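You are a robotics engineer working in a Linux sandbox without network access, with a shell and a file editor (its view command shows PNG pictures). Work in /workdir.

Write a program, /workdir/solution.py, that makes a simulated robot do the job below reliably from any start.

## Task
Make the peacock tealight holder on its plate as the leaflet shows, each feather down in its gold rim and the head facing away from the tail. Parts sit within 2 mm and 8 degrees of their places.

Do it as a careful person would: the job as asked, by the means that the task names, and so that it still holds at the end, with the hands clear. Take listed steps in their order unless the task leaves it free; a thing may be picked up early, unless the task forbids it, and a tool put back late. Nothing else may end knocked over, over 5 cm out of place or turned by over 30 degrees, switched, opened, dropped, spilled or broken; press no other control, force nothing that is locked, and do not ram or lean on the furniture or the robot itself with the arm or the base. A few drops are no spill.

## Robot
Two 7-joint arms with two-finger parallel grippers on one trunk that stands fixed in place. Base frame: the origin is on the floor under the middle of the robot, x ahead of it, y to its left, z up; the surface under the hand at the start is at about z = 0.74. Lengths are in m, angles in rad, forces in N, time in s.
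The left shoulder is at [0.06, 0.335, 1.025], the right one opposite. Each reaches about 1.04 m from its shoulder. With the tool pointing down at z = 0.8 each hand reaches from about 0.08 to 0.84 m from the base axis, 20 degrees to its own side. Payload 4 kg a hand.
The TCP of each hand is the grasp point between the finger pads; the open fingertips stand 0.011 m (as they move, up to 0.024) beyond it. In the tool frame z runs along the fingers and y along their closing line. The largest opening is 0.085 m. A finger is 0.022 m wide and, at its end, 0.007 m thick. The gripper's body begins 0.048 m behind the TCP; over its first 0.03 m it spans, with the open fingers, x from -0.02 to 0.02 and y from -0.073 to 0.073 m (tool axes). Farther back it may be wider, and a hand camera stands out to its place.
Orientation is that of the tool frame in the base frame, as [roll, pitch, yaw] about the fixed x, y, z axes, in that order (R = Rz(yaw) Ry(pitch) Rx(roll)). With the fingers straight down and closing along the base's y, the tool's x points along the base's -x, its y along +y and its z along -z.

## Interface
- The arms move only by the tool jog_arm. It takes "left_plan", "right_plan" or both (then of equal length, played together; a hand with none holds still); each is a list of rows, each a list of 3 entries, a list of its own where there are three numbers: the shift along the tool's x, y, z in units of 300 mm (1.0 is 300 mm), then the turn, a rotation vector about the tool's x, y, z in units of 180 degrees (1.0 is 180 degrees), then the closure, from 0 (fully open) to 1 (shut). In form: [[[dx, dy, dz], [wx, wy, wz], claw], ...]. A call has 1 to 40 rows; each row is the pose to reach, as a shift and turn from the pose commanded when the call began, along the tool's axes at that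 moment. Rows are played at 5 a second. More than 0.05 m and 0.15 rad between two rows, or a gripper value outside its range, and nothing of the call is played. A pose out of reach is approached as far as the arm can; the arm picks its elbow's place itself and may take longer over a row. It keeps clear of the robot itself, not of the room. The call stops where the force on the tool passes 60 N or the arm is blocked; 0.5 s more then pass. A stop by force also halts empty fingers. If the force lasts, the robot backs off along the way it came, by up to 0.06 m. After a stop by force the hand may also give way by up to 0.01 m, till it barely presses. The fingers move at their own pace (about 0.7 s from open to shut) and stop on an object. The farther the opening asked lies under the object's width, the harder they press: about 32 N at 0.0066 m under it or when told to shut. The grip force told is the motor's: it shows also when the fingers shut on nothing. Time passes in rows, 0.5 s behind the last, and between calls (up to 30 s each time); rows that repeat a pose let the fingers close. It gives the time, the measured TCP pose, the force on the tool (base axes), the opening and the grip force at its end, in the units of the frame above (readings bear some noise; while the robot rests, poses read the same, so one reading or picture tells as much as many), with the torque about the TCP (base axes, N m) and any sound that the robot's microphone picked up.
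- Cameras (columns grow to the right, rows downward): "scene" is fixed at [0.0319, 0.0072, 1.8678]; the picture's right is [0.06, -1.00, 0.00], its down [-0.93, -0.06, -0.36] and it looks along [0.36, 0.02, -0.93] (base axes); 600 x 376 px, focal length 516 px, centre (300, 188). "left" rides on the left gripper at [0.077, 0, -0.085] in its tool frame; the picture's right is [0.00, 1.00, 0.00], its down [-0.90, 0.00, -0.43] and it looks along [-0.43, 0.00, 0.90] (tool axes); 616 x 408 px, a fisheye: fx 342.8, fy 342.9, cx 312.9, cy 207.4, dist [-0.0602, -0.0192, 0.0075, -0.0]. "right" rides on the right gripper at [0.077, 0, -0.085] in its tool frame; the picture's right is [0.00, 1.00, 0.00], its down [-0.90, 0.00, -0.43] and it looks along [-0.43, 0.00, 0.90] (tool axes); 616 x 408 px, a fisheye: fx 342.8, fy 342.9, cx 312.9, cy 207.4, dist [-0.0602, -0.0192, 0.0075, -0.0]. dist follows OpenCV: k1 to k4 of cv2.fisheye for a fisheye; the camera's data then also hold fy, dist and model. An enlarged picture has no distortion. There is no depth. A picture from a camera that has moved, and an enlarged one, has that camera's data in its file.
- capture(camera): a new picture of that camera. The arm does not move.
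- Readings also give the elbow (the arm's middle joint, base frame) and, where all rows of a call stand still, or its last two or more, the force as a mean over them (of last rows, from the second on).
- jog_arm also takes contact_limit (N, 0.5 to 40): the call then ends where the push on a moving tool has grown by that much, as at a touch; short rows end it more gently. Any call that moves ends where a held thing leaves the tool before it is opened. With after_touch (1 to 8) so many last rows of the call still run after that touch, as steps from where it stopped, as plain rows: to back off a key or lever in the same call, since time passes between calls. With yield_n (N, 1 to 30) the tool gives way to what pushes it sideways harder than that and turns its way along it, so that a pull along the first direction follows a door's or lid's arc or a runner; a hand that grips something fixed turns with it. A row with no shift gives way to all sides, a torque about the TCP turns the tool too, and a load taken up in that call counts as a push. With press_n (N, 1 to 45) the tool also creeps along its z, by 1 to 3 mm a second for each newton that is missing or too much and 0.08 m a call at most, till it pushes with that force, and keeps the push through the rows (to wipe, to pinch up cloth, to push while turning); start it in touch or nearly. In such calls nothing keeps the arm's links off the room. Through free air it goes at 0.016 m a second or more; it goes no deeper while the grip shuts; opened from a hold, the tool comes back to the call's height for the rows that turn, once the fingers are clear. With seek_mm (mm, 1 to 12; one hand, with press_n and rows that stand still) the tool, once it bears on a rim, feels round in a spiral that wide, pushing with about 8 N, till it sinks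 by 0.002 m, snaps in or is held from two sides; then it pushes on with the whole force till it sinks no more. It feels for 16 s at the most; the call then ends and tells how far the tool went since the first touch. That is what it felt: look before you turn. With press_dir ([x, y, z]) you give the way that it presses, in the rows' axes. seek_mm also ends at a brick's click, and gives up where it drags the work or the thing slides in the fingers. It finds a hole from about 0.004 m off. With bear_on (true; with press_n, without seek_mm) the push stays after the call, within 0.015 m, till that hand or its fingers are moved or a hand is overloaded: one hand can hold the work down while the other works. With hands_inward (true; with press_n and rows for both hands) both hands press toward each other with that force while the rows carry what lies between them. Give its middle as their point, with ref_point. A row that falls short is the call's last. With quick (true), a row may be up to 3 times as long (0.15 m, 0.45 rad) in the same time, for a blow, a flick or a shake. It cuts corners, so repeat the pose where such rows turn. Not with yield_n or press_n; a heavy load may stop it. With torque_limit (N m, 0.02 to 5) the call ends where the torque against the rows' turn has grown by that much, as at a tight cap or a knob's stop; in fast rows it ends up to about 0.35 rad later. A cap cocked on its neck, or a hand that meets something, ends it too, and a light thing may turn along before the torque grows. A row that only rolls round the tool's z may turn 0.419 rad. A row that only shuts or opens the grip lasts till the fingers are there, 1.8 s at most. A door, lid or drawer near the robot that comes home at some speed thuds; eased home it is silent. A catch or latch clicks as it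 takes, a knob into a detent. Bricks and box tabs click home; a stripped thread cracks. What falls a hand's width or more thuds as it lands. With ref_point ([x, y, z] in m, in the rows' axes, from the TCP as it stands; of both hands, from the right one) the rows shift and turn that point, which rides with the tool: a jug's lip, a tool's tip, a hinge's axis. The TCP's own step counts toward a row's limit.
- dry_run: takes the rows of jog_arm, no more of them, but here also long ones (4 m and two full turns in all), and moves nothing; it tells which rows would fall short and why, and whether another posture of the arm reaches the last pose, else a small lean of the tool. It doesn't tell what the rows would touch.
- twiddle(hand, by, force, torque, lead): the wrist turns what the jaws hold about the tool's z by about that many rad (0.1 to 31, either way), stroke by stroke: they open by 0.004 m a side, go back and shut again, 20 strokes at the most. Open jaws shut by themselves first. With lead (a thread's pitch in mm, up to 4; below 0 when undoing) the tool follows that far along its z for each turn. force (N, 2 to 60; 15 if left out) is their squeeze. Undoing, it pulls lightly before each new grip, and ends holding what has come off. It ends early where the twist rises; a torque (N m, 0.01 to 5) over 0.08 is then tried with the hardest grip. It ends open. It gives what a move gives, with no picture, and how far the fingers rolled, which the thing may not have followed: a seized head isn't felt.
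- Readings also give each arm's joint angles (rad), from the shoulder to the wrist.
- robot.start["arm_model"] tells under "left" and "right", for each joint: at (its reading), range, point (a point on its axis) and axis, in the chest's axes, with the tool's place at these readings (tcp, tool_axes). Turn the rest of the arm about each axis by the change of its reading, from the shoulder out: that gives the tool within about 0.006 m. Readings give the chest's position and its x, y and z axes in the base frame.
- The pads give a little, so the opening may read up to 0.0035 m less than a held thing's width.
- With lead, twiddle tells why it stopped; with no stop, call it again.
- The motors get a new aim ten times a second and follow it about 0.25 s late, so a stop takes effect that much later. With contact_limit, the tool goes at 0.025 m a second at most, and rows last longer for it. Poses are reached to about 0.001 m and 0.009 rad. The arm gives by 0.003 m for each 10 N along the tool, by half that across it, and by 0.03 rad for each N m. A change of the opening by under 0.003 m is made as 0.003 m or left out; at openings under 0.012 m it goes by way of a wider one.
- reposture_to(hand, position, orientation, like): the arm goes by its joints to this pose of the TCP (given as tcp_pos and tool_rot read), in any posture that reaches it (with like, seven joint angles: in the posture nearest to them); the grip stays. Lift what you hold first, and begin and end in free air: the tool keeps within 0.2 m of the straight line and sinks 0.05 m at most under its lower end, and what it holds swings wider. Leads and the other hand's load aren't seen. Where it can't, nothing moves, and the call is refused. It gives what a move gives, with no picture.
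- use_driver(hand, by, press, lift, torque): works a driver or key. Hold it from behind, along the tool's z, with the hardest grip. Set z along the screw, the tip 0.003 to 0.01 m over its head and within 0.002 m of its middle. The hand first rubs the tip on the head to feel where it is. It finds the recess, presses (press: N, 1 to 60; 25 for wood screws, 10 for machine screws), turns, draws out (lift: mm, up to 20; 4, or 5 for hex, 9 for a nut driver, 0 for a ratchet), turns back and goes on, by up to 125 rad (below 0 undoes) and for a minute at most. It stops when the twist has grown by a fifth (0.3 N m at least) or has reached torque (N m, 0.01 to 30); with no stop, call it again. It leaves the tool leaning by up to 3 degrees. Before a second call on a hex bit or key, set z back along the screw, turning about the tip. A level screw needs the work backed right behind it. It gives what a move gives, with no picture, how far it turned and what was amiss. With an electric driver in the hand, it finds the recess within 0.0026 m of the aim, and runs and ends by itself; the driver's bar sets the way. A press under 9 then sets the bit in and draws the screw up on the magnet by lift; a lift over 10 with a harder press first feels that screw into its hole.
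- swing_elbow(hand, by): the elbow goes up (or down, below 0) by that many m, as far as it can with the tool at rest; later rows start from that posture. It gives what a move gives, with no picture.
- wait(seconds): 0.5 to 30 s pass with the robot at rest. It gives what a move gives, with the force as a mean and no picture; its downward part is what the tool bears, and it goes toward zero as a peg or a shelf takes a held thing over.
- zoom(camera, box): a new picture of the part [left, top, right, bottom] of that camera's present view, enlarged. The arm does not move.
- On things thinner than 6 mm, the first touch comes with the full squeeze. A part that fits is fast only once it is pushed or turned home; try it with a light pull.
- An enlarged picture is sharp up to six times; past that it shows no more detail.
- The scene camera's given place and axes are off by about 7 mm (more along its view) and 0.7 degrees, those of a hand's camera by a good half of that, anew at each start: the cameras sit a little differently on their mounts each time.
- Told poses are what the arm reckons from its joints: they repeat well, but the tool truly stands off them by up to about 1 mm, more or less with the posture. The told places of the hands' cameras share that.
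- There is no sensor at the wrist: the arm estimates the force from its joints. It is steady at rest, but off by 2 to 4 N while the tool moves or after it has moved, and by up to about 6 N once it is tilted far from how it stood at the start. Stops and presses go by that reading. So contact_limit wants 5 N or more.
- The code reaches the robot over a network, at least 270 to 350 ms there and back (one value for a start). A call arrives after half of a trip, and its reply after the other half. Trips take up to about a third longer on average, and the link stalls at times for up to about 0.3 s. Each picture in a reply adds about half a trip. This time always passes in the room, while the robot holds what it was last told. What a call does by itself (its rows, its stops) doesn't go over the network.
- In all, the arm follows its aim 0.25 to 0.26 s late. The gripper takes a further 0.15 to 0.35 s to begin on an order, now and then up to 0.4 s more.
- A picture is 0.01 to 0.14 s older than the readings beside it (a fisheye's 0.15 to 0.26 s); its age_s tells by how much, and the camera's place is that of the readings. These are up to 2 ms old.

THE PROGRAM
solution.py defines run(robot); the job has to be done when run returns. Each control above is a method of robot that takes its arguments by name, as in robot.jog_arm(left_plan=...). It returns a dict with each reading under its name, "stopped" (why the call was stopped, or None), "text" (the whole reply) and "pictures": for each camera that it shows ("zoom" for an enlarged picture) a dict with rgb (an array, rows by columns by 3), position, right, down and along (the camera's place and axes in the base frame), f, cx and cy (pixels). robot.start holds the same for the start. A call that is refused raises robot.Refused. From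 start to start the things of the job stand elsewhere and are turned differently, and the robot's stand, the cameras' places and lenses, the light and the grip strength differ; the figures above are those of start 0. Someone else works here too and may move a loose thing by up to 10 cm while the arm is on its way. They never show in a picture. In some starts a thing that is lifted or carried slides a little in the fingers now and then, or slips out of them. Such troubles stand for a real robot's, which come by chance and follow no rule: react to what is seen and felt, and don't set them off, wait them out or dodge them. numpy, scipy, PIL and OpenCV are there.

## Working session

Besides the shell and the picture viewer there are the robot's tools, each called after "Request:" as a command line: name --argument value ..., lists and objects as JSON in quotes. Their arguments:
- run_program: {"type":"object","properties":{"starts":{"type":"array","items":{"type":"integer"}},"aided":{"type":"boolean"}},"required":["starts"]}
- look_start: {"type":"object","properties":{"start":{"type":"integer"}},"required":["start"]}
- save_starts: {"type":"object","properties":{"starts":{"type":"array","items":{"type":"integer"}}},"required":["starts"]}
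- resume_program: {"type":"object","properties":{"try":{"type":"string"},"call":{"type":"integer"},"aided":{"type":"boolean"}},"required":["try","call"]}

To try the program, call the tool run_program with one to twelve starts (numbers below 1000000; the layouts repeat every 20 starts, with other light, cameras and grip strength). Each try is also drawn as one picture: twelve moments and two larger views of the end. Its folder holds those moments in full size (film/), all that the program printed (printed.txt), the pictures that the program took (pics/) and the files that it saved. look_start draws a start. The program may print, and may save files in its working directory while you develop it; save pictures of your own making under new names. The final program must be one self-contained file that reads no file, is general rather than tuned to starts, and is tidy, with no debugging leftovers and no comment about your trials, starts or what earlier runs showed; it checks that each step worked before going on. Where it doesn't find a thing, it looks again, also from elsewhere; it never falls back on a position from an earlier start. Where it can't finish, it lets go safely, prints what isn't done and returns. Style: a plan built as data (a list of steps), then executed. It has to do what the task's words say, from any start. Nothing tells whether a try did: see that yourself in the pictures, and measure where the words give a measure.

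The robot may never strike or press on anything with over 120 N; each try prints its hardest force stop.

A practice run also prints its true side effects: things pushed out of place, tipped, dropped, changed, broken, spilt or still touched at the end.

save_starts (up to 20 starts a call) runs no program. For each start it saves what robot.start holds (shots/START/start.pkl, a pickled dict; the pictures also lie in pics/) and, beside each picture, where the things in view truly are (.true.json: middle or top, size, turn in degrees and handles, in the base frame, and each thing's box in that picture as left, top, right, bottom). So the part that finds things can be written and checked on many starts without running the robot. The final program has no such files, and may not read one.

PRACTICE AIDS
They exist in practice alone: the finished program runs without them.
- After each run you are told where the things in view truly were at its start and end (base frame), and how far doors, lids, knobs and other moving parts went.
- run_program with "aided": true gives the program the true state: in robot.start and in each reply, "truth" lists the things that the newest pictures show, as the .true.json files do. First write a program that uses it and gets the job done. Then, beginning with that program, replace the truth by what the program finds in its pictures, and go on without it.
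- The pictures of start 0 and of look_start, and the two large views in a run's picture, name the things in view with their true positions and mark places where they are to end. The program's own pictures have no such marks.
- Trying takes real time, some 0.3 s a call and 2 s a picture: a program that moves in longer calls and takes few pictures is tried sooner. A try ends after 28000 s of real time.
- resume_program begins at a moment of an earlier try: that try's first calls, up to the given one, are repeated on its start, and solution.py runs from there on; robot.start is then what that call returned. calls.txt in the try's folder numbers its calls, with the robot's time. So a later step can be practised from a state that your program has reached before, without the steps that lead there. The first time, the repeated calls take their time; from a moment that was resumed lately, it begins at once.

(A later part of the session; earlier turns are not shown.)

```bash
cd /workdir && cat src/30_view.py src/35_fit.py
```

```text
# ---------------------------------------------------------------- pictures

CAMERA = pose(spin([0, -25.48 * DEG, 0]) @ spin([0, 0, np.pi / 2]), (0.0768, 0.0, -0.0845))
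WIDE_BOX = (70, 0, 556, 370)

# Per colour: the middle and half-width of its hue in degrees, and the chroma at which it begins.
HUES = {"green": (150, 38, 0.30), "teal": (212, 23, 0.38), "blue": (258, 22, 0.32), "purple": (306, 25, 0.32),
        "red": (3, 28, 0.22), "gold": (91, 21, 0.34), "wood": (58, 20, 0.13)}


def ramp(value, middle, width):
    return np.clip((value - middle) / width + 0.5, 0, 1)


def sample(mask, pixels):
    """The mask at these pixels; outside the picture its nearest border counts."""
    at = np.clip(np.round(pixels).astype(int), 0, np.array(mask.shape[::-1]) - 1)
    return mask[at[..., 1], at[..., 0]]


def disc(radius):
    size = 2 * max(int(round(radius)), 1) + 1
    return cv2.getStructuringElement(cv2.MORPH_ELLIPSE, (size, size))


@dataclass(eq=False)
class Lens:
    """What calibration finds for one hand camera: the errors of its mount and its height, and its colour of the felt."""
    mount: np.ndarray = field(default_factory=lambda: np.eye(4))
    grey: np.ndarray = field(default_factory=lambda: np.array([155.0, 145.0, 121.0]))
    lift: float = 0.0


class Image:
    """A white-balanced picture with maps, from 0 to 1, of how much each pixel is of a colour."""

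    def __init__(self, rgb, cell):
        self.rgb, self.cell = rgb.astype(np.float32), cell
        self.maps = {}

    @cached_property
    def tone(self):
        r, g, b = cv2.split(np.log(cv2.GaussianBlur(self.rgb, (0, 0), 0.8) + 12))
        u, v = (r - g) / 2 ** 0.5, (r + g - 2 * b) / 6 ** 0.5
        return np.degrees(np.arctan2(v, u)), np.hypot(u, v), (r + g + b) / 3 - np.log(140)

    def map(self, colour):
        if colour not in self.maps:
            self.maps[colour] = self.compute(colour).astype(np.float32)
        return self.maps[colour]

    def compute(self, colour):
        hue, chroma, light = self.tone
        if colour == "any":
            return np.log(cv2.GaussianBlur(self.rgb, (0, 0), 1.0) + 20)
        if colour == "shine":
            return cv2.GaussianBlur(self.rgb[..., 1] - 0.5 * self.rgb[..., 2], (0, 0), 0.6) / 60
        if colour == "dark":
            return np.clip(-np.log(cv2.GaussianBlur(self.rgb.max(2), (0, 0), 0.8) / 128 + 0.2), -0.1, 0.7) / 0.6
        if colour == "shade":
            return np.clip(-np.log(cv2.GaussianBlur(self.rgb[..., 0], (0, 0), 0.8) / 128 + 0.12), 0.3, 2) / 2
        if colour == "felt":
            return ramp(-chroma, -0.13, 0.1) * ramp(light, -0.85, 0.2)
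        if colour == "paper":
            return ramp(-chroma, -0.14, 0.12) * ramp(light, 0.0, 0.3)
        if colour == "white":
            scale = self.cell / (8 * MM)
            small = cv2.resize(np.clip(light * 80 + 160, 0, 255).astype(np.uint8), None, fx=scale, fy=scale,
                               interpolation=cv2.INTER_AREA)
            around = cv2.resize(cv2.medianBlur(small, 13).astype(np.float32), light.shape[::-1]) / 80 - 2
            return ramp(light - around, 0.25, 0.25) * ramp(-chroma, -0.22, 0.1) * ramp(light, -0.05, 0.2)
        middle, half, start = HUES[colour]
        off = np.abs((hue - middle + 180) % 360 - 180)
        likeness = ramp(chroma, start, 0.6 * start) * ramp(-off, -half, 8)
        if colour == "gold":
            r, g, b = cv2.split(self.rgb)
            return np.maximum(likeness, ramp(g, 180, 20) * ramp(g - b, 10, 12) * ramp(g - 0.75 * r - 0.25 * b, 0, 8))
        return likeness

    def blobs(self, colour, allowed):
        """The outer contours of the patches of a colour, with small gaps closed."""
        mask = ((self.map(colour) > 0.5) & allowed).astype(np.uint8)
        mask = cv2.morphologyEx(mask, cv2.MORPH_CLOSE, disc(1.5 * MM / self.cell))
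        if self.cell < 0.8 * MM:
            mask = cv2.morphologyEx(mask, cv2.MORPH_OPEN, disc(0.9 * MM / self.cell))
        contours = cv2.findContours(mask, cv2.RETR_EXTERNAL, cv2.CHAIN_APPROX_NONE)[0]
        return [c[:, 0] for c in contours if cv2.contourArea(cv2.convexHull(c)) * self.cell ** 2 > 60 * MM ** 2]


class View(Image):
    """An enlarged (pinhole) picture of a hand camera, with the place it was taken from."""

    def __init__(self, picture, lens, opening, distance):
        self.picture, self.lens, self.opening, self.distance = picture, lens, opening, distance
        self.raw = picture["rgb"]
        super().__init__(self.raw * (128 / lens.grey), distance / picture["f"])
        self.f = picture["f"]
        self.centre = np.array([picture["cx"], picture["cy"]]) - 0.5
        axes = np.array([picture["right"], picture["down"], picture["along"]]).T
        self.told = pose(Rotation.from_matrix(axes).as_matrix(), picture["position"] + UP * lens.lift)
        self.tool = self.told @ inv(CAMERA)

    @property
    def camera(self):
        return self.told @ self.lens.mount

    @property
    def eye(self):
        return self.camera[:3, 3]

    def project(self, points):
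        q = moved(inv(self.camera), points)
        return q[..., :2] / np.maximum(q[..., 2:], 0.01) * self.f + self.centre

    def rays(self, pixels):
        flat = (np.asarray(pixels, float) - self.centre) / self.f
        return np.concatenate([flat, np.ones_like(flat[..., :1])], -1) @ self.camera[:3, :3].T

    def on_level(self, pixels, z):
        """Where the rays through these pixels meet the level z."""
        rays = self.rays(pixels)
        return self.eye + rays * (z - self.eye[2]) / np.minimum(rays[..., 2:], -1e-3)

    def contains(self, pixels, border=2):
        size = np.array(self.raw.shape[1::-1])
        return ((pixels >= border) & (pixels <= size - 1 - border)).all(-1)

    def across(self, T, points, tangents, outward):
        """The pixels of edge points and the edges' outward normals in the picture."""
        pixels = self.project(moved(T, points))
        along = unit(self.project(moved(T, points + 1e-4 * tangents)) - pixels)
        normals = along[:, ::-1] * (1, -1)
        out = self.project(moved(T, points + 1e-4 * unit(outward))) - pixels
        return pixels, normals * np.sign((normals * out).sum(1))[:, None]

    def cover(self, bodies, margin=0):
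        """The mask of the pixels that convex bodies cover, grown by a margin in pixels."""
        mask = np.zeros(self.raw.shape[:2], np.uint8)
        for body in bodies:
            hull = cv2.convexHull(np.clip(self.project(body), -3e4, 3e4).astype(np.float32))
            cv2.fillConvexPoly(mask, np.round(hull * 16).astype(np.int32), 1, shift=4)
        return (cv2.dilate(mask, disc(margin)) if margin else mask) > 0

    def gripper(self):
        """The mask of the hand's own fingers."""
        return self.cover([moved(self.tool, body) for body in gripper_bodies(self.opening)], self.f / 70)


def balanced(views, area):
    """The views with each lens's white balance taken from an area that, but for the plate, is mostly felt."""
    for lens in {view.lens for view in views}:
        felt = [view.raw[view.cover([area]) & ~view.gripper() & (view.map("red") < 0.5)] for view in views if view.lens is lens]
        lens.grey = np.median(np.vstack(felt), 0)
    return [View(view.picture, view.lens, view.opening, view.distance) for view in views]


class Overhead(Image):
    """Views laid flat on one level and seen from above; each spot comes from the nearest camera."""

    def __init__(self, views, blind, low, high, level, cell):
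        self.low, self.level = np.array(low, float), level
        x, y = np.meshgrid(*(np.arange(a, b, cell) for a, b in zip(low, high)))
        self.points = np.dstack([x, y, np.full_like(x, level)])
        nearest = np.full(x.shape, np.inf)
        rgb = np.full(self.points.shape, 128, np.float32)
        for view in views:
            pixels = view.project(self.points).astype(np.float32)
            distance = np.linalg.norm(self.points - view.eye, axis=2)
            better = view.contains(pixels) & ~sample(blind(view), pixels) & (distance < nearest)
            smooth = cv2.GaussianBlur(view.raw * (128 / view.lens.grey).astype(np.float32), (0, 0), 0.4 * max(cell / view.cell, 0.5))
            rgb[better] = cv2.remap(smooth, pixels, None, cv2.INTER_LINEAR)[better]
            nearest[better] = distance[better]
        self.seen = np.isfinite(nearest)
        super().__init__(rgb, cell)

    def place(self, pixels):
        pixels = np.asarray(pixels, float)
        return np.concatenate([pixels * self.cell + self.low, np.full_like(pixels[..., :1], self.level)], -1)


# ---------------------------------------------------------------- fitting shapes to pictures

FREE = (0.05, 0.05, 0.05, 1.0, 1.0, 1.0)
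SLIDING = (0.02, 0.02, 1e-5, 1e-4, 1e-4, 0.2)


@dataclass
class Fit:
    pose: np.ndarray
    support: float = 0.0        # the share of the expected outline that was found
    expected: int = 0           # how many of its points should have been in view
    information: np.ndarray = None


def find_edges(view, colour, pixels, normals, reach, exact):
    """How far along each normal, in pixels, the colour ends (or any colour changes most), and how sharply.

    With exact, the edge is then set on the steepest change of the picture itself.
    """
    step = 0.75
    width = int(np.clip(reach / 3, 2, 1.4 * MM / view.cell + 2) / step)
    count = int(reach / step) + width + 4
    offsets = np.arange(-count, count + 1) * step
    lines = (pixels[:, None] + normals[:, None] * offsets[:, None]).astype(np.float32)

    def profile(layer):
        return cv2.remap(layer, lines, None, cv2.INTER_LINEAR, borderMode=cv2.BORDER_REPLICATE)

    def peak(values, width):
        sums = np.cumsum(values, 1)
        drop = (2 * sums[:, width:-width] - sums[:, :-2 * width] - sums[:, 2 * width:]) / width
        drop = np.linalg.norm(drop, axis=2) if drop.ndim > 2 else drop
        at = offsets[width:-width] + step / 2
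        best = (drop * np.exp(-0.6 * (at / reach) ** 2) * (np.abs(at) <= reach))[:, 1:-1].argmax(1) + 1
        before, top, after = (drop[np.arange(len(drop)), best + k] for k in (-1, 0, 1))
        return at[best] + step * np.clip((before - after) / np.minimum(2 * (before - 2 * top + after), -1e-6), -1, 1), top

    found, sharpness = peak(profile(view.map(colour)), width)
    if exact:
        rgb = profile(view.rgb)
        inside, outside = (rgb[:, np.abs(offsets - side * 2.5) < 1.6].mean(1) for side in (-1, 1))
        found = peak((rgb * unit(inside - outside)[:, None]).sum(2), 2)[0]
    return found, sharpness


def stiffness_of(give, axes):
    """The spring that holds a pose, from how far it may give along and about the axes."""
    both = np.kron(np.eye(2), axes)
    return both @ np.diag(1 / np.square(give)) @ both.T


def settle(points, normals, levels, T, start, stiffness, slack):
    """Moves T so that its points come onto their planes (normal . x = level); outliers are ignored."""
    for _ in range(5):
        gaps = (moved(T, points) * normals).sum(1) - levels
        local = normals @ T[:3, :3]
        jacobian = np.c_[local, np.cross(points, local)]
        weights = 1 / (1 + (gaps / slack) ** 2) ** 1.5 / (2 * slack) ** 2
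        information = (jacobian.T * weights) @ jacobian
        pull = (jacobian.T * weights) @ gaps + stiffness @ untwist(inv(start) @ T)
        T = T @ twist(-np.linalg.solve(information + stiffness, pull))
    return T, (moved(T, points) * normals).sum(1) - levels, information


def align(model, colour, views, start, reach, give=FREE, blind=None, exact=True, axes=np.eye(3)):
    """Fits a model's outline to the edges in the views, searching within reach of the pose start.

    give is how far the pose may stray along and about the axes; blind(view) masks what is hidden.
    """
    stiffness = stiffness_of(give, start[:3, :3].T @ axes)
    T, finest = start, max(0.4 * MM, 2 * max(view.cell for view in views))
    masks = [blind(view) if blind else None for view in views]
    reaches = [reach] + list(np.geomspace(reach, finest, max(int(np.log(reach / finest) / 0.45), 0) + 2)) + [finest]
    for stage, reach in enumerate(reaches):
        points, normals, levels, expected = [], [], [], 0
        for view, mask in zip(views, masks):
            outline = model.outline(view, T)
            pixels, across = view.across(T, *outline)
            shown = view.contains(pixels, 5) & (True if mask is None else ~sample(mask, pixels))
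            if not shown.any():
                continue
            pixels, across = pixels[shown], across[shown]
            offsets, sharpness = find_edges(view, colour, pixels, across, reach / view.cell,
                                            exact and stage >= len(reaches) - 2)
            edge, clear = pixels + across * offsets[:, None], sharpness > 0.12
            planes = unit(np.cross(view.rays(edge), view.rays(edge + across[:, ::-1] * (1, -1))))[clear]
            points.append(outline[0][shown][clear])
            normals.append(planes)
            levels.append(planes @ view.eye)
            expected += len(pixels)
        if sum(map(len, points)) < 15:
            return Fit(start, 0.0, expected)
        T, gaps, information = settle(np.vstack(points), np.vstack(normals), np.concatenate(levels),
                                      T, start, stiffness, 0.4 * reach)
    return Fit(T, (np.abs(gaps) < 0.75 * finest).sum() / expected, expected, information)


def best_of(fits):
    return max(fits, key=lambda fit: fit.support)


def orientations(form):
    """Rotations spread over all that look different for this form of part."""
    count = 600 if form == "round" else 200
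    z = 1 - 2 * np.arange(count) / count
    around = np.arange(count) * 2.39996
    ups = np.c_[np.sqrt(1 - z ** 2) * np.cos(around), np.sqrt(1 - z ** 2) * np.sin(around), z]
    tilts = [rotation_onto(UP, up) for up in ups if form == "head" or up[2] > -0.05]
    yaws = [0.0] if form == "round" else np.arange(0, 360, 15) * DEG
    return np.array([tilt @ spin(UP * yaw) for tilt in tilts for yaw in yaws], np.float32)


ORIENTATIONS = {form: orientations(form) for form in ("feather", "round", "head")}


def poses_within(kind, views, contours):
    """The poses, best first, in which the part fills the hulls of its patches in two or more views."""
    normals, levels = [], []
    directions = circle(1.0, n=28)[:, :2]
    for view, contour in zip(views, contours):
        edge = directions * ((contour @ directions.T).max(0)[:, None] + 0.5)
        planes = unit(np.cross(view.rays(edge), view.rays(edge + directions[:, ::-1] * (1, -1))))
        planes *= np.sign(((view.rays(edge + directions) - view.rays(edge)) * planes).sum(1))[:, None]
        normals.append(planes)
        levels.append(planes @ view.eye)
    normals, levels = np.vstack(normals), np.concatenate(levels)
    points, rotations = kind.shape.points, ORIENTATIONS[kind.form]
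    corners = points[ConvexHull(points, qhull_options="QJ").vertices].astype(np.float32)
    turned = normals.astype(np.float32) @ rotations
    room = levels - np.concatenate([(chunk @ corners.T).max(2) for chunk in np.array_split(turned, 24)])
    places = room @ np.linalg.pinv(normals).T
    misfit = np.abs(room - places @ normals.T).mean(1)
    results, damping = [], stiffness_of([0.02] * 3 + [0.2] * 3, np.eye(3))
    for _ in range(6):
        best = misfit.argmin()
        T = pose(Rotation.from_matrix(rotations[best]).as_matrix(), places[best])
        for slack in (3, 2, 1.5, 1, 1, 0.7):
            touching = corners[(normals @ T[:3, :3] @ corners.T).argmax(1)].astype(float)
            T, gaps, _ = settle(touching, normals, levels, T, T, damping, slack * MM)
        results.append((float(np.minimum(np.abs(gaps), 3 * MM).mean()), T))
        misfit[(rotations * rotations[best]).sum((1, 2)) > 1 + 2 * np.cos(35 * DEG)] = np.inf
    return sorted(results, key=lambda result: result[0])


def calibrate(lens, plate_views, finger_view, plate):
    """Finds the camera's mount from views of the plate and of the fingers; returns the plate's pose and the misfit."""
    jitter = np.diag(np.square([0.3 * MM] * 3 + [0.001] * 3))
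    offsets = sorted(lattice(*[np.arange(-2, 3) * 7 * MM] * 3), key=span)

    def sighting(model, colour, view, start, reach, **options):
        """The model's pose in the camera's frame, and the weight that it deserves."""
        fit = Fit(start)
        for offset in offsets:
            if fit.support < 0.85:
                fit = best_of([fit, align(model, colour, [view], start @ shift(*offset), reach, **options)])
        if fit.support < 0.65:
            raise Trouble("the plate or the fingers were not seen clearly")
        covariance = np.linalg.inv(6 * fit.information + np.eye(6)) + jitter
        return inv(view.camera) @ fit.pose, np.linalg.cholesky(np.linalg.inv(covariance)).T

    def unpack(x):
        return twist(x[:6]), plate @ shift(*x[6:9]) @ turn("z", x[9])

    def residuals(x):
        mount, place = unpack(x)
        return np.concatenate([weight @ untwist(inv(place) @ told @ mount @ seen) for told, seen, weight in plates]
                              + [weight @ untwist(CAMERA @ mount @ seen) for seen, weight in pads] + [x[:6] / 0.008])

    for reach, finger_views in ((7 * MM, []), (3.5 * MM, [finger_view]), (2 * MM, [finger_view])):
        plates = [(view.told, *sighting(PLATE_EDGES, "shine", view, plate, reach, blind=View.gripper, exact=False))
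                  for view in plate_views]
        pads = [sighting(pad_edges(view.opening), "dark", view, view.tool, reach, give=[0.01] * 6) for view in finger_views]
        solution = least_squares(residuals, np.zeros(10), x_scale=1e-3)
        lens.mount, plate = unpack(solution.x)
    return plate, float(np.abs(solution.fun).max())
```

```bash
cd /workdir && cat src/40_arm.py src/50_world.py
```

```text
# ---------------------------------------------------------------- the arms

class Chain:
    """Kinematics of one arm, from the model in robot.start."""

    def __init__(self, start, side):
        model = start["arm_model"][side]
        chest = pose(np.array(start["chest axes"]).T, start["chest position"])
        self.zero = np.array(model["at"])
        self.limits = np.array(model["range"])
        self.points = moved(chest, model["point"])
        self.axes = unit(np.array(model["axis"]) @ chest[:3, :3].T)
        self.tool = chest @ pose(Rotation.from_matrix(np.array(model["tool_axes"]).T).as_matrix(), model["tcp"])
        self.shoulder, self.pole = self.points[1], moved(chest, (-0.05, 0, 0))
        self.shunned = []       # postures that the robot lately failed to get to

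    def skeleton(self, joints):
        """The tool's pose, and a point and the direction of each joint's axis."""
        T, points, axes = np.eye(4), np.empty((7, 3)), np.empty((7, 3))
        for i, (point, axis) in enumerate(zip(self.points, self.axes)):
            points[i], axes[i] = T[:3, :3] @ point + T[:3, 3], T[:3, :3] @ axis
            rotation = spin(axis * (joints[i] - self.zero[i]))
            T = T @ pose(rotation, point - rotation @ point)
        return T @ self.tool, points, axes

    def forward(self, joints):
        """The tool's pose and the Jacobian."""
        T, points, axes = self.skeleton(joints)
        return T, np.vstack([np.cross(axes, T[:3, 3] - points).T, axes.T])

    def room(self, joints):
        """How much farther than needed the links stay from the other arm and the camera's pole, and the hand from its own arm."""
        T, points, _ = self.skeleton(joints)
        hand = np.linspace(points[5], backed(T, 0.08)[:3, 3], 4)[:, :2]
        links = np.vstack([np.linspace(points[1], points[3], 6)[:, :2], np.linspace(points[3], points[5], 7)[:, :2], hand])
        uprights = ((links, self.shoulder[:2] * (1, -1), 0.2), (links, self.pole[:2], 0.15), (hand, self.shoulder[:2], 0.18))
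        return min(np.linalg.norm(part - upright, axis=1).min() - needed for part, upright, needed in uprights)

    def converge(self, joints, goal):
        joints = joints.copy()
        for _ in range(30):
            T, jacobian = self.forward(joints)
            error = np.r_[goal[:3, 3] - T[:3, 3], cv2.Rodrigues(goal[:3, :3] @ T[:3, :3].T)[0].ravel()]
            if span(error) < 1e-4:
                return (joints + np.pi) % (2 * np.pi) - np.pi
            jacobian[:, 2] = 0
            step = jacobian.T @ np.linalg.solve(jacobian @ jacobian.T + 1e-4 * np.eye(6), error)
            joints += step * min(1.0, 0.5 / np.abs(step).max())
        return None

    def allows(self, joints, least_room=0.0):
        """Whether a posture keeps off the joints' limits and the robot itself."""
        within = ((joints > self.limits[:, 0] + 0.05) & (joints < self.limits[:, 1] - 0.05)).all() and joints[3] > 0.25
        return bool(within and self.room(joints) > least_room)

    def reaches(self, goal):
        """Whether the pose has a posture that is worth trying."""
        joints = self.solve(goal)
        return joints is not None and all(np.abs(joints - other).max() > 0.25 for other in self.shunned[-4:])

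    def solve(self, goal):
        """An elbow-up posture for the pose, away from joint limits, singularities and the robot itself, or None."""
        wrist = moved(goal, [0, 0, -0.31]) - self.shoulder
        if not 0.29 < span(wrist) < 0.725:
            return None
        for swivel in (0.0, 0.35, -0.35, 0.7, -0.7):
            joints = np.array([0.0, 0.6, swivel, 1.5, 0.0, 1.1, 0.0])
            T = self.forward(joints)[0]
            bearing = heading(wrist) - heading(T[:3, 3] - self.shoulder)
            joints[0] = ((bearing + np.pi) % (2 * np.pi) - np.pi) * np.sign(self.axes[0, 2])
            T, jacobian = self.forward(joints)
            joints[6] = heading(T[:3, :3].T @ goal[:3, 0]) * np.sign(jacobian[3:, 6] @ T[:3, 2])
            joints = self.converge(joints, goal)
            if joints is None:
                continue
            slack = np.minimum(joints - self.limits[:, 0], self.limits[:, 1] - joints)
            if slack.min() > 0.12 and slack[6] > 0.2 and joints[3] > 0.35 and joints[5] > 0.3 and abs(joints[4]) < 2.0:
                if self.room(joints) > 0:
                    return joints
        return None


class Arm:
    """One arm with its gripper and hand camera."""

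    def __init__(self, robot, side):
        self.robot, self.side = robot, side
        self.chain = Chain(robot.start, side)
        self.lens = Lens()
        self.closure = 0.0
        self.load = None
        self.snags = 0          # how many ways in a row it could not follow
        self.bias = np.zeros(3)     # from where the tool reads to where its camera's place puts it
        self.read(robot.start)
        self.aim = self.tcp

    def read(self, reply):
        told = {name[len(self.side) + 1:]: value for name, value in reply.items() if name.startswith(self.side + "_")}
        self.tcp = pose(Rotation.from_euler("xyz", told["tool_rot"]).as_matrix(), told["tcp_pos"] + self.bias)
        self.joints = np.array(told["joint angles"])
        self.opening = told["gripper_width"]
        self.force, self.squeeze = np.array(told["wrist_force"]), told["gripper_force"]
        self.stopped = reply["stopped"]

    def arrive(self, reply, goal):
        """Takes in a move's reply; says whether the move ran to its end."""
        self.read(reply)
        done = not self.stopped and span(self.tcp[:3, 3] - goal[:3, 3]) < 6 * MM
        self.aim = goal if done else self.tcp
        return done

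    def hop(self, goal, joints, splits=2):
        """Goes by the joints to the pose, in the posture given; a refused move is tried in halves."""
        try:
            reply = self.robot.reposture_to(
                hand=self.side, position=(goal[:3, 3] - self.bias).tolist(), like=joints.tolist(),
                orientation=Rotation.from_matrix(goal[:3, :3]).as_euler("xyz").tolist())
        except self.robot.Refused as refusal:
            if not splits:
                raise Trouble(f"the {self.side} arm cannot go there: {refusal}") from None
            middle = (self.joints + joints) / 2
            return self.hop(self.chain.forward(middle)[0], middle, splits - 1) and self.hop(goal, joints, splits - 1)
        return self.arrive(reply, goal)

    def glide(self, goal, pace=0.03, rest=0, **options):
        """Goes in a straight line to the pose, in rows no longer than pace."""
        way = untwist(inv(self.aim) @ goal)
        count = int(np.clip(np.ceil(max(span(way[:3]) / pace, span(way[3:]) / 0.1)), 1, 40 - rest))
        shares = np.r_[np.arange(1, count + 1) / count, np.ones(rest)]
        rows = [[(way[:3] * s / 0.3).tolist(), (way[3:] * s / np.pi).tolist(), self.closure] for s in shares]
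        try:
            reply = self.robot.jog_arm(**{self.side + "_plan": rows}, **options)
        except self.robot.Refused as refusal:
            raise Trouble(f"the {self.side} arm cannot go there: {refusal}") from None
        return self.arrive(reply, goal)

    def raise_elbow(self):
        try:
            self.read(self.robot.swing_elbow(hand=self.side, by=0.2))
        except self.robot.Refused as refusal:
            raise Trouble(f"the {self.side} elbow cannot be raised: {refusal}") from None

    def set_opening(self, opening, rest=1):
        closure = float(np.clip(1 - opening / FULL_OPENING, 0, 1))
        if closure != self.closure:
            self.closure = closure
            self.glide(self.aim, rest=rest)

    @property
    def gripping(self):
        """Whether the fingers, which are never told to shut fully, press on something."""
        return self.squeeze > 1.0

    def extent(self):
        """Points on the hand and on what it holds, in the tool frame."""
        load = [moved(self.load.pose, self.load.kind.body)] if self.load else []
        return np.vstack([hand_points(self.opening), finger_points(self.opening, 0)] + load)

    def look(self, point=None, radius=0.0):
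        """A picture of the ball of that radius round the point, or a wide one."""
        box, distance = WIDE_BOX, 0.45
        if point is not None:
            q = moved(inv(self.aim @ CAMERA @ self.lens.mount), point)
            off = np.arctan2(span(q[:2]), q[2])
            middle = np.array([313, 207]) + 343 * off * (1 - 0.06 * off ** 2 - 0.02 * off ** 4) * unit(q[:2])
            middle = np.clip(middle, 20, (596, 388))
            half = max(343 * np.arctan2(radius, span(q)), 35)
            box, distance = np.clip(np.r_[middle - half, middle + half], 0, (616, 408, 616, 408)), q[2]
        reply = self.robot.zoom(camera=self.side, box=[int(v) for v in box])
        view = View(reply["pictures"]["zoom"], self.lens, self.opening, distance)
        error = view.tool[:3, 3] - self.tcp[:3, 3]
        self.bias, self.aim, self.tcp = self.bias + error, shift(*error) @ self.aim, shift(*error) @ self.tcp
        return view


# ---------------------------------------------------------------- what is on the table

MAT_HALF = np.array([0.150, 0.350])
LEAFLET_HALF, LEAFLET_LENGTH, LEAFLET_LEAN = 0.21, 0.305, 30 * DEG
LEAFLET = Solid(moved(turn("y", LEAFLET_LEAN), lattice((0,), (-LEAFLET_HALF, LEAFLET_HALF), (0.004, LEAFLET_LENGTH))))
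FELT = Solid(lattice(*[(3 * MM - half, half - 3 * MM) for half in MAT_HALF], (0,)))
AREA = (np.array([0.0, -1.0]), np.array([1.15, 0.9]))
WORK_AREA = lattice((0.33, 0.56), (-0.32, 0.22), (0,))
WALL_BEYOND_MAT = 0.28


@dataclass(eq=False)
class Thing:
    """A loose thing; its pose is known once it has been looked at closely."""
    kind: Kind
    place: np.ndarray
    pose: np.ndarray = None
    distance: float = 0.0       # from how near it has been seen
    sightings: int = 1
    support: float = 0.8        # how well its pose fitted the pictures
    failures: int = 0


def rectangle(x0, x1, y0, y1):
    return lattice((x0, x1), (y0, y1), (0,))


def match(overhead, evidence, patches, yaws):
    """The level pose at which weighted patches best match the evidence, and the score out of 1."""
    half = int(max(np.linalg.norm(points[:, :2], axis=1).max() for points, _ in patches) / overhead.cell) + 1
    padded = np.pad(evidence * overhead.seen, half).astype(np.float32)
    best = (-1.0, None)
    for yaw in yaws:
        template = np.zeros((2 * half + 1,) * 2, np.float32)
        for points, weight in patches:
            corners = moved(turn("z", yaw), points)[:, :2] / overhead.cell + half
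            cv2.fillConvexPoly(template, cv2.convexHull(np.round(corners * 16).astype(np.int32)), weight, shift=4)
        _, score, _, at = cv2.minMaxLoc(cv2.matchTemplate(padded, template / np.abs(template).sum(), cv2.TM_CCORR))
        if score > best[0]:
            best = (score, pose(None, overhead.place(at)) @ turn("z", yaw))
    return best[1], best[0]


def recognise(view, colour, contour, level):
    """The loose thing that a patch of colour may be, or None."""
    hull = cv2.convexHull(contour)
    middle, sides, _ = cv2.minAreaRect((view.on_level(hull[:, 0], level)[:, :2] / MM).astype(np.float32))
    short, long = np.sort(sides) + view.cell / MM
    inside = cv2.fillConvexPoly(np.zeros(view.raw.shape[:2], np.uint8), hull, 1) > 0
    own = inside & (view.map(colour) > 0.5)
    filled, light = own.sum() / inside.sum(), np.percentile(view.tone[2][own], 30)
    if colour == "gold":
        kind = None if long < 36 or long > 90 or short < 18 else CUP if filled > 0.6 else GOLD_BANGLE
    elif colour == "white":
        kind = TEALIGHT if 28 < long < 50 and short > 18 and filled > 0.7 else None
    elif colour == "purple":
        kind = PURPLE_BANGLE if long > 35 else None
    elif colour == "wood":
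        kind = STAND if 18 < long < 38 and short > 14 else None
    elif colour == "blue" and (long > 48 or light < -1.5):
        kind = HEAD if 18 < long < 130 else None
    else:
        kind = {"green": GREEN, "teal": TEAL, "blue": BLUE}[colour] if 12 < long < 80 and short > 7 else None
    place = np.r_[np.array(middle) * MM, level]
    return kind and Thing(kind, place, distance=span(place - view.eye))


class Relief:
    """The height of whatever stands on each spot of the table."""
    CELL = 1 * MM

    def __init__(self, table, bodies):
        heights = np.full(np.round((AREA[1] - AREA[0]) / self.CELL).astype(int)[::-1], table, np.float32)
        for body in sorted(bodies, key=lambda body: body[:, 2].max()):
            corners = np.round((body[:, :2] - AREA[0]) / self.CELL * 16).astype(np.int32)
            cv2.fillConvexPoly(heights, cv2.convexHull(corners), float(body[:, 2].max()), shift=4)
        self.layers = {0: heights}

    def gap(self, points, margin):
        """How far the lowest of the points (last but one axis) stays above the things within a margin of it."""
        cells = round(margin / self.CELL)
        if cells not in self.layers:
            self.layers[cells] = cv2.dilate(self.layers[0], np.ones((2 * cells + 1,) * 2))
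        return (points[..., 2] - sample(self.layers[cells], (points[..., :2] - AREA[0]) / self.CELL)).min(-1)


class World:
    """What the cameras have found so far."""

    def __init__(self):
        self.table = 0.74
        self.plate = self.mat = self.leaflet = None
        self.things = []
        self.seated = {}        # slot -> pose in the plate's frame

    @property
    def felt(self):
        return self.table + MAT_THICKNESS

    def on_plate(self, point):
        outline = cv2.convexHull(PLATE_OUTLINE[:, :2].astype(np.float32))
        return cv2.pointPolygonTest(outline, moved(inv(self.plate), point)[:2].tolist(), False) > 0

    def forget(self, thing):
        self.things = [other for other in self.things if other is not thing]

    def add(self, thing):
        """Notes an examined thing in place of the earlier sightings of it."""
        body = cv2.convexHull(self.body_of(thing)[:, :2].astype(np.float32))
        self.things = [other for other in self.things if other.kind.colour != thing.kind.colour
                       or cv2.pointPolygonTest(body, other.place[:2].tolist(), True) < -8 * MM] + [thing]

    def ground(self, point):
        """The height of the table, mat or plate under a point."""
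        if self.on_plate(point):
            return self.plate[2, 3]
        return self.felt if (np.abs(moved(inv(self.mat), point)[:2]) < MAT_HALF + 5 * MM).all() else self.table

    def body_of(self, thing):
        if thing.pose is not None:
            return moved(thing.pose, thing.kind.body)
        return thing.place * (1, 1, 0) + circle(thing.kind.radius, self.ground(thing.place) + np.ptp(thing.kind.body[:, 2]) + 2 * MM)

    def seated_bodies(self, but=None):
        return [moved(self.plate @ T, slot.kind.body) for slot, T in self.seated.items() if slot is not but]

    def leaflet_body(self):
        foot = rectangle(-0.004, 0.19, -LEAFLET_HALF - 0.004, LEAFLET_HALF + 0.004)
        top = LEAFLET.points[LEAFLET.points[:, 2] > 0.1] * (1, 1.03, 1.03)
        return moved(self.leaflet, np.vstack([foot, top]))

    def relief(self, without=None):
        """The obstacles, leaving out one loose thing; before the survey, anything may be as tall as the leaflet."""
        if self.plate is None:
            return Relief(self.table + LEAFLET_LENGTH * np.cos(LEAFLET_LEAN), [])
        bodies = [moved(self.mat, rectangle(*(np.outer(MAT_HALF + 1 * MM, (-1, 1)).ravel()))), moved(self.plate, PLATE_OUTLINE)]
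        bodies += [moved(self.plate, body) for body in PLATE_FITTINGS] + self.seated_bodies()
        bodies += [self.body_of(thing) for thing in self.things if without is None or not (
            thing is without or thing.pose is None and span((thing.place - without.place)[:2]) < 0.7 * without.kind.radius)]
        bodies += [moved(self.mat, rectangle(-1, 1, -1.5, -MAT_HALF[1] - WALL_BEYOND_MAT) + UP)]
        if self.leaflet is not None:
            side = LEAFLET_HALF + 3 * MM
            for rise in np.arange(0.01, LEAFLET_LENGTH * np.cos(LEAFLET_LEAN) + 0.02, 0.01):
                strip = rectangle((rise - 0.01) * np.tan(LEAFLET_LEAN) - 6 * MM, 0.2, -side, side)
                bodies.append(moved(self.leaflet, strip + UP * rise))
        return Relief(self.table, bodies)

    def blind(self, view):
        """The pixels in which the table cannot be seen."""
        if self.leaflet is None:
            return view.gripper()
        return view.gripper() | view.cover([self.leaflet_body()], 2)

    def fixtures(self, view, colour, but=None):
        """The pixels where that colour belongs to the plate or to what is already seated on it."""
        bodies = [moved(self.plate @ T, slot.kind.body) for slot, T in self.seated.items()
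                  if slot is not but and (slot.kind.colour == colour or colour in ("gold", "white"))]
        if colour in ("gold", "white"):
            bodies += [moved(self.plate, body) for body in PLATE_FITTINGS]
        if colour == "wood":
            felt = view.cover([moved(self.mat, FELT.points * (0.97, 0.985, 1))])
            return ~felt | view.cover([moved(self.plate, PLATE_OUTLINE * 1.05)])
        return view.cover(bodies, 2.0 * MM / view.cell + 1)

    def find_plate(self, views):
        """Finds the plate roughly, by its red outline; says whether it did."""
        overhead = Overhead(views, self.blind, *AREA, self.felt + PLATE_THICKNESS, 4 * MM)
        evidence = overhead.map("red") - np.maximum(overhead.map("felt"), overhead.map("wood"))
        plate, score = match(overhead, evidence, [(PLATE_OUTLINE * 1.2, -1.0), (PLATE_OUTLINE, 1.0)], np.arange(0, 360, 4) * DEG)
        if score > 0.35:
            self.plate = plate
        return score > 0.35

    def find_furniture(self, views):
        """Finds the mat and the leaflet."""
        overhead = Overhead(views, View.gripper, *AREA, self.felt, 3 * MM)
        wood, (x, y) = overhead.map("wood"), MAT_HALF
        patches = [(rectangle(-x - 0.03, x + 0.03, -y - 0.03, y + 0.03), -1.0), (rectangle(-x, x, -y, y), 1.0),
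                   (rectangle(0.03 - x, x - 0.03, 0.03 - y, y - 0.03), 0.1)]
        mat, score = match(overhead, 1 - 2 * wood, patches, np.arange(-45, 46, 1.5) * DEG)
        if score < 0.4:
            raise Trouble("the mat was not found")
        self.mat = align(FELT, "felt", views, mat, 8 * MM, SLIDING, View.gripper).pose

        on_mat = (np.abs(moved(inv(self.mat), overhead.points)[..., :2]) < MAT_HALF + 3 * MM).all(-1)
        near = np.linalg.norm(overhead.points - self.mat[:3, 3], axis=2) < 0.5
        evidence = ((1 - wood) * ramp(overhead.tone[2], -0.3, 0.4) - wood) * (near & ~on_mat)
        y = LEAFLET_HALF
        patches = [(rectangle(-0.025, 0.05, -y - 0.06, y + 0.06), -1.0), (rectangle(0, 0.05, -y, y), 1.0)]
        leaflet, score = match(overhead, evidence, patches, heading(self.mat[:3, 0]) + np.arange(-45, 46, 1.5) * DEG)
        if score < 0.45:
            raise Trouble("the leaflet was not found")
        self.leaflet = align(LEAFLET, "paper", views, raised(leaflet, -MAT_THICKNESS), 20 * MM, SLIDING, View.gripper).pose

    def sightings(self, view, colour, but=None):
        """The things of a colour that a view shows whole, each with its contour."""
        blind, found = self.blind(view), []
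        edge = cv2.dilate(blind.astype(np.uint8), disc(2)) > 0
        for contour in view.blobs(colour, ~blind & ~self.fixtures(view, colour, but)):
            if not view.contains(contour).all() or sample(edge, contour).mean() > 0.15:
                continue
            rough = view.on_level(contour.mean(0), self.felt)
            if (np.abs(moved(inv(self.mat), rough)[:2]) < MAT_HALF + 0.24).all():
                thing = recognise(view, colour, contour, self.ground(rough) + 7 * MM)
                found += [(thing, contour)] if thing else []
        return found

    def same(self, view, old, new, contour):
        """Whether a new sighting is of a thing that is already known."""
        slack = 0.015 * new.distance + 3 * MM
        if old.pose is None:
            return span((new.place - old.place)[:2]) < 0.6 * max(old.kind.radius, new.kind.radius) + slack
        outline = cv2.convexHull(view.project(self.body_of(old)).astype(np.float32))
        return cv2.pointPolygonTest(outline, contour.mean(0).tolist(), True) > -slack * view.f / new.distance

    def notice(self, view):
        """Brings the list of loose things up to date with a view."""
        blind = cv2.dilate(self.blind(view).astype(np.uint8), disc(0.02 / view.cell)) > 0
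        missed = []
        for thing in self.things:
            rim = view.project(thing.place + circle(thing.kind.radius + 0.015, n=8))
            if span(thing.place - view.eye) < 0.32 and view.contains(rim).all() and not sample(blind, rim).any():
                missed.append(thing)
        for colour in ("green", "teal", "blue", "purple", "gold", "white", "wood"):
            for new, contour in self.sightings(view, colour):
                twins = [old for old in self.things if old.kind.colour == colour and self.same(view, old, new, contour)]
                if not twins:
                    self.things.append(new)
                    continue
                old = min(twins, key=lambda old: span(new.place - old.place))
                old.sightings += 1
                missed = [thing for thing in missed if thing is not old]
                if old.pose is None and new.distance < old.distance:
                    old.kind, old.place, old.distance = new.kind, new.place, new.distance
        self.things = [thing for thing in self.things if thing not in missed]
```

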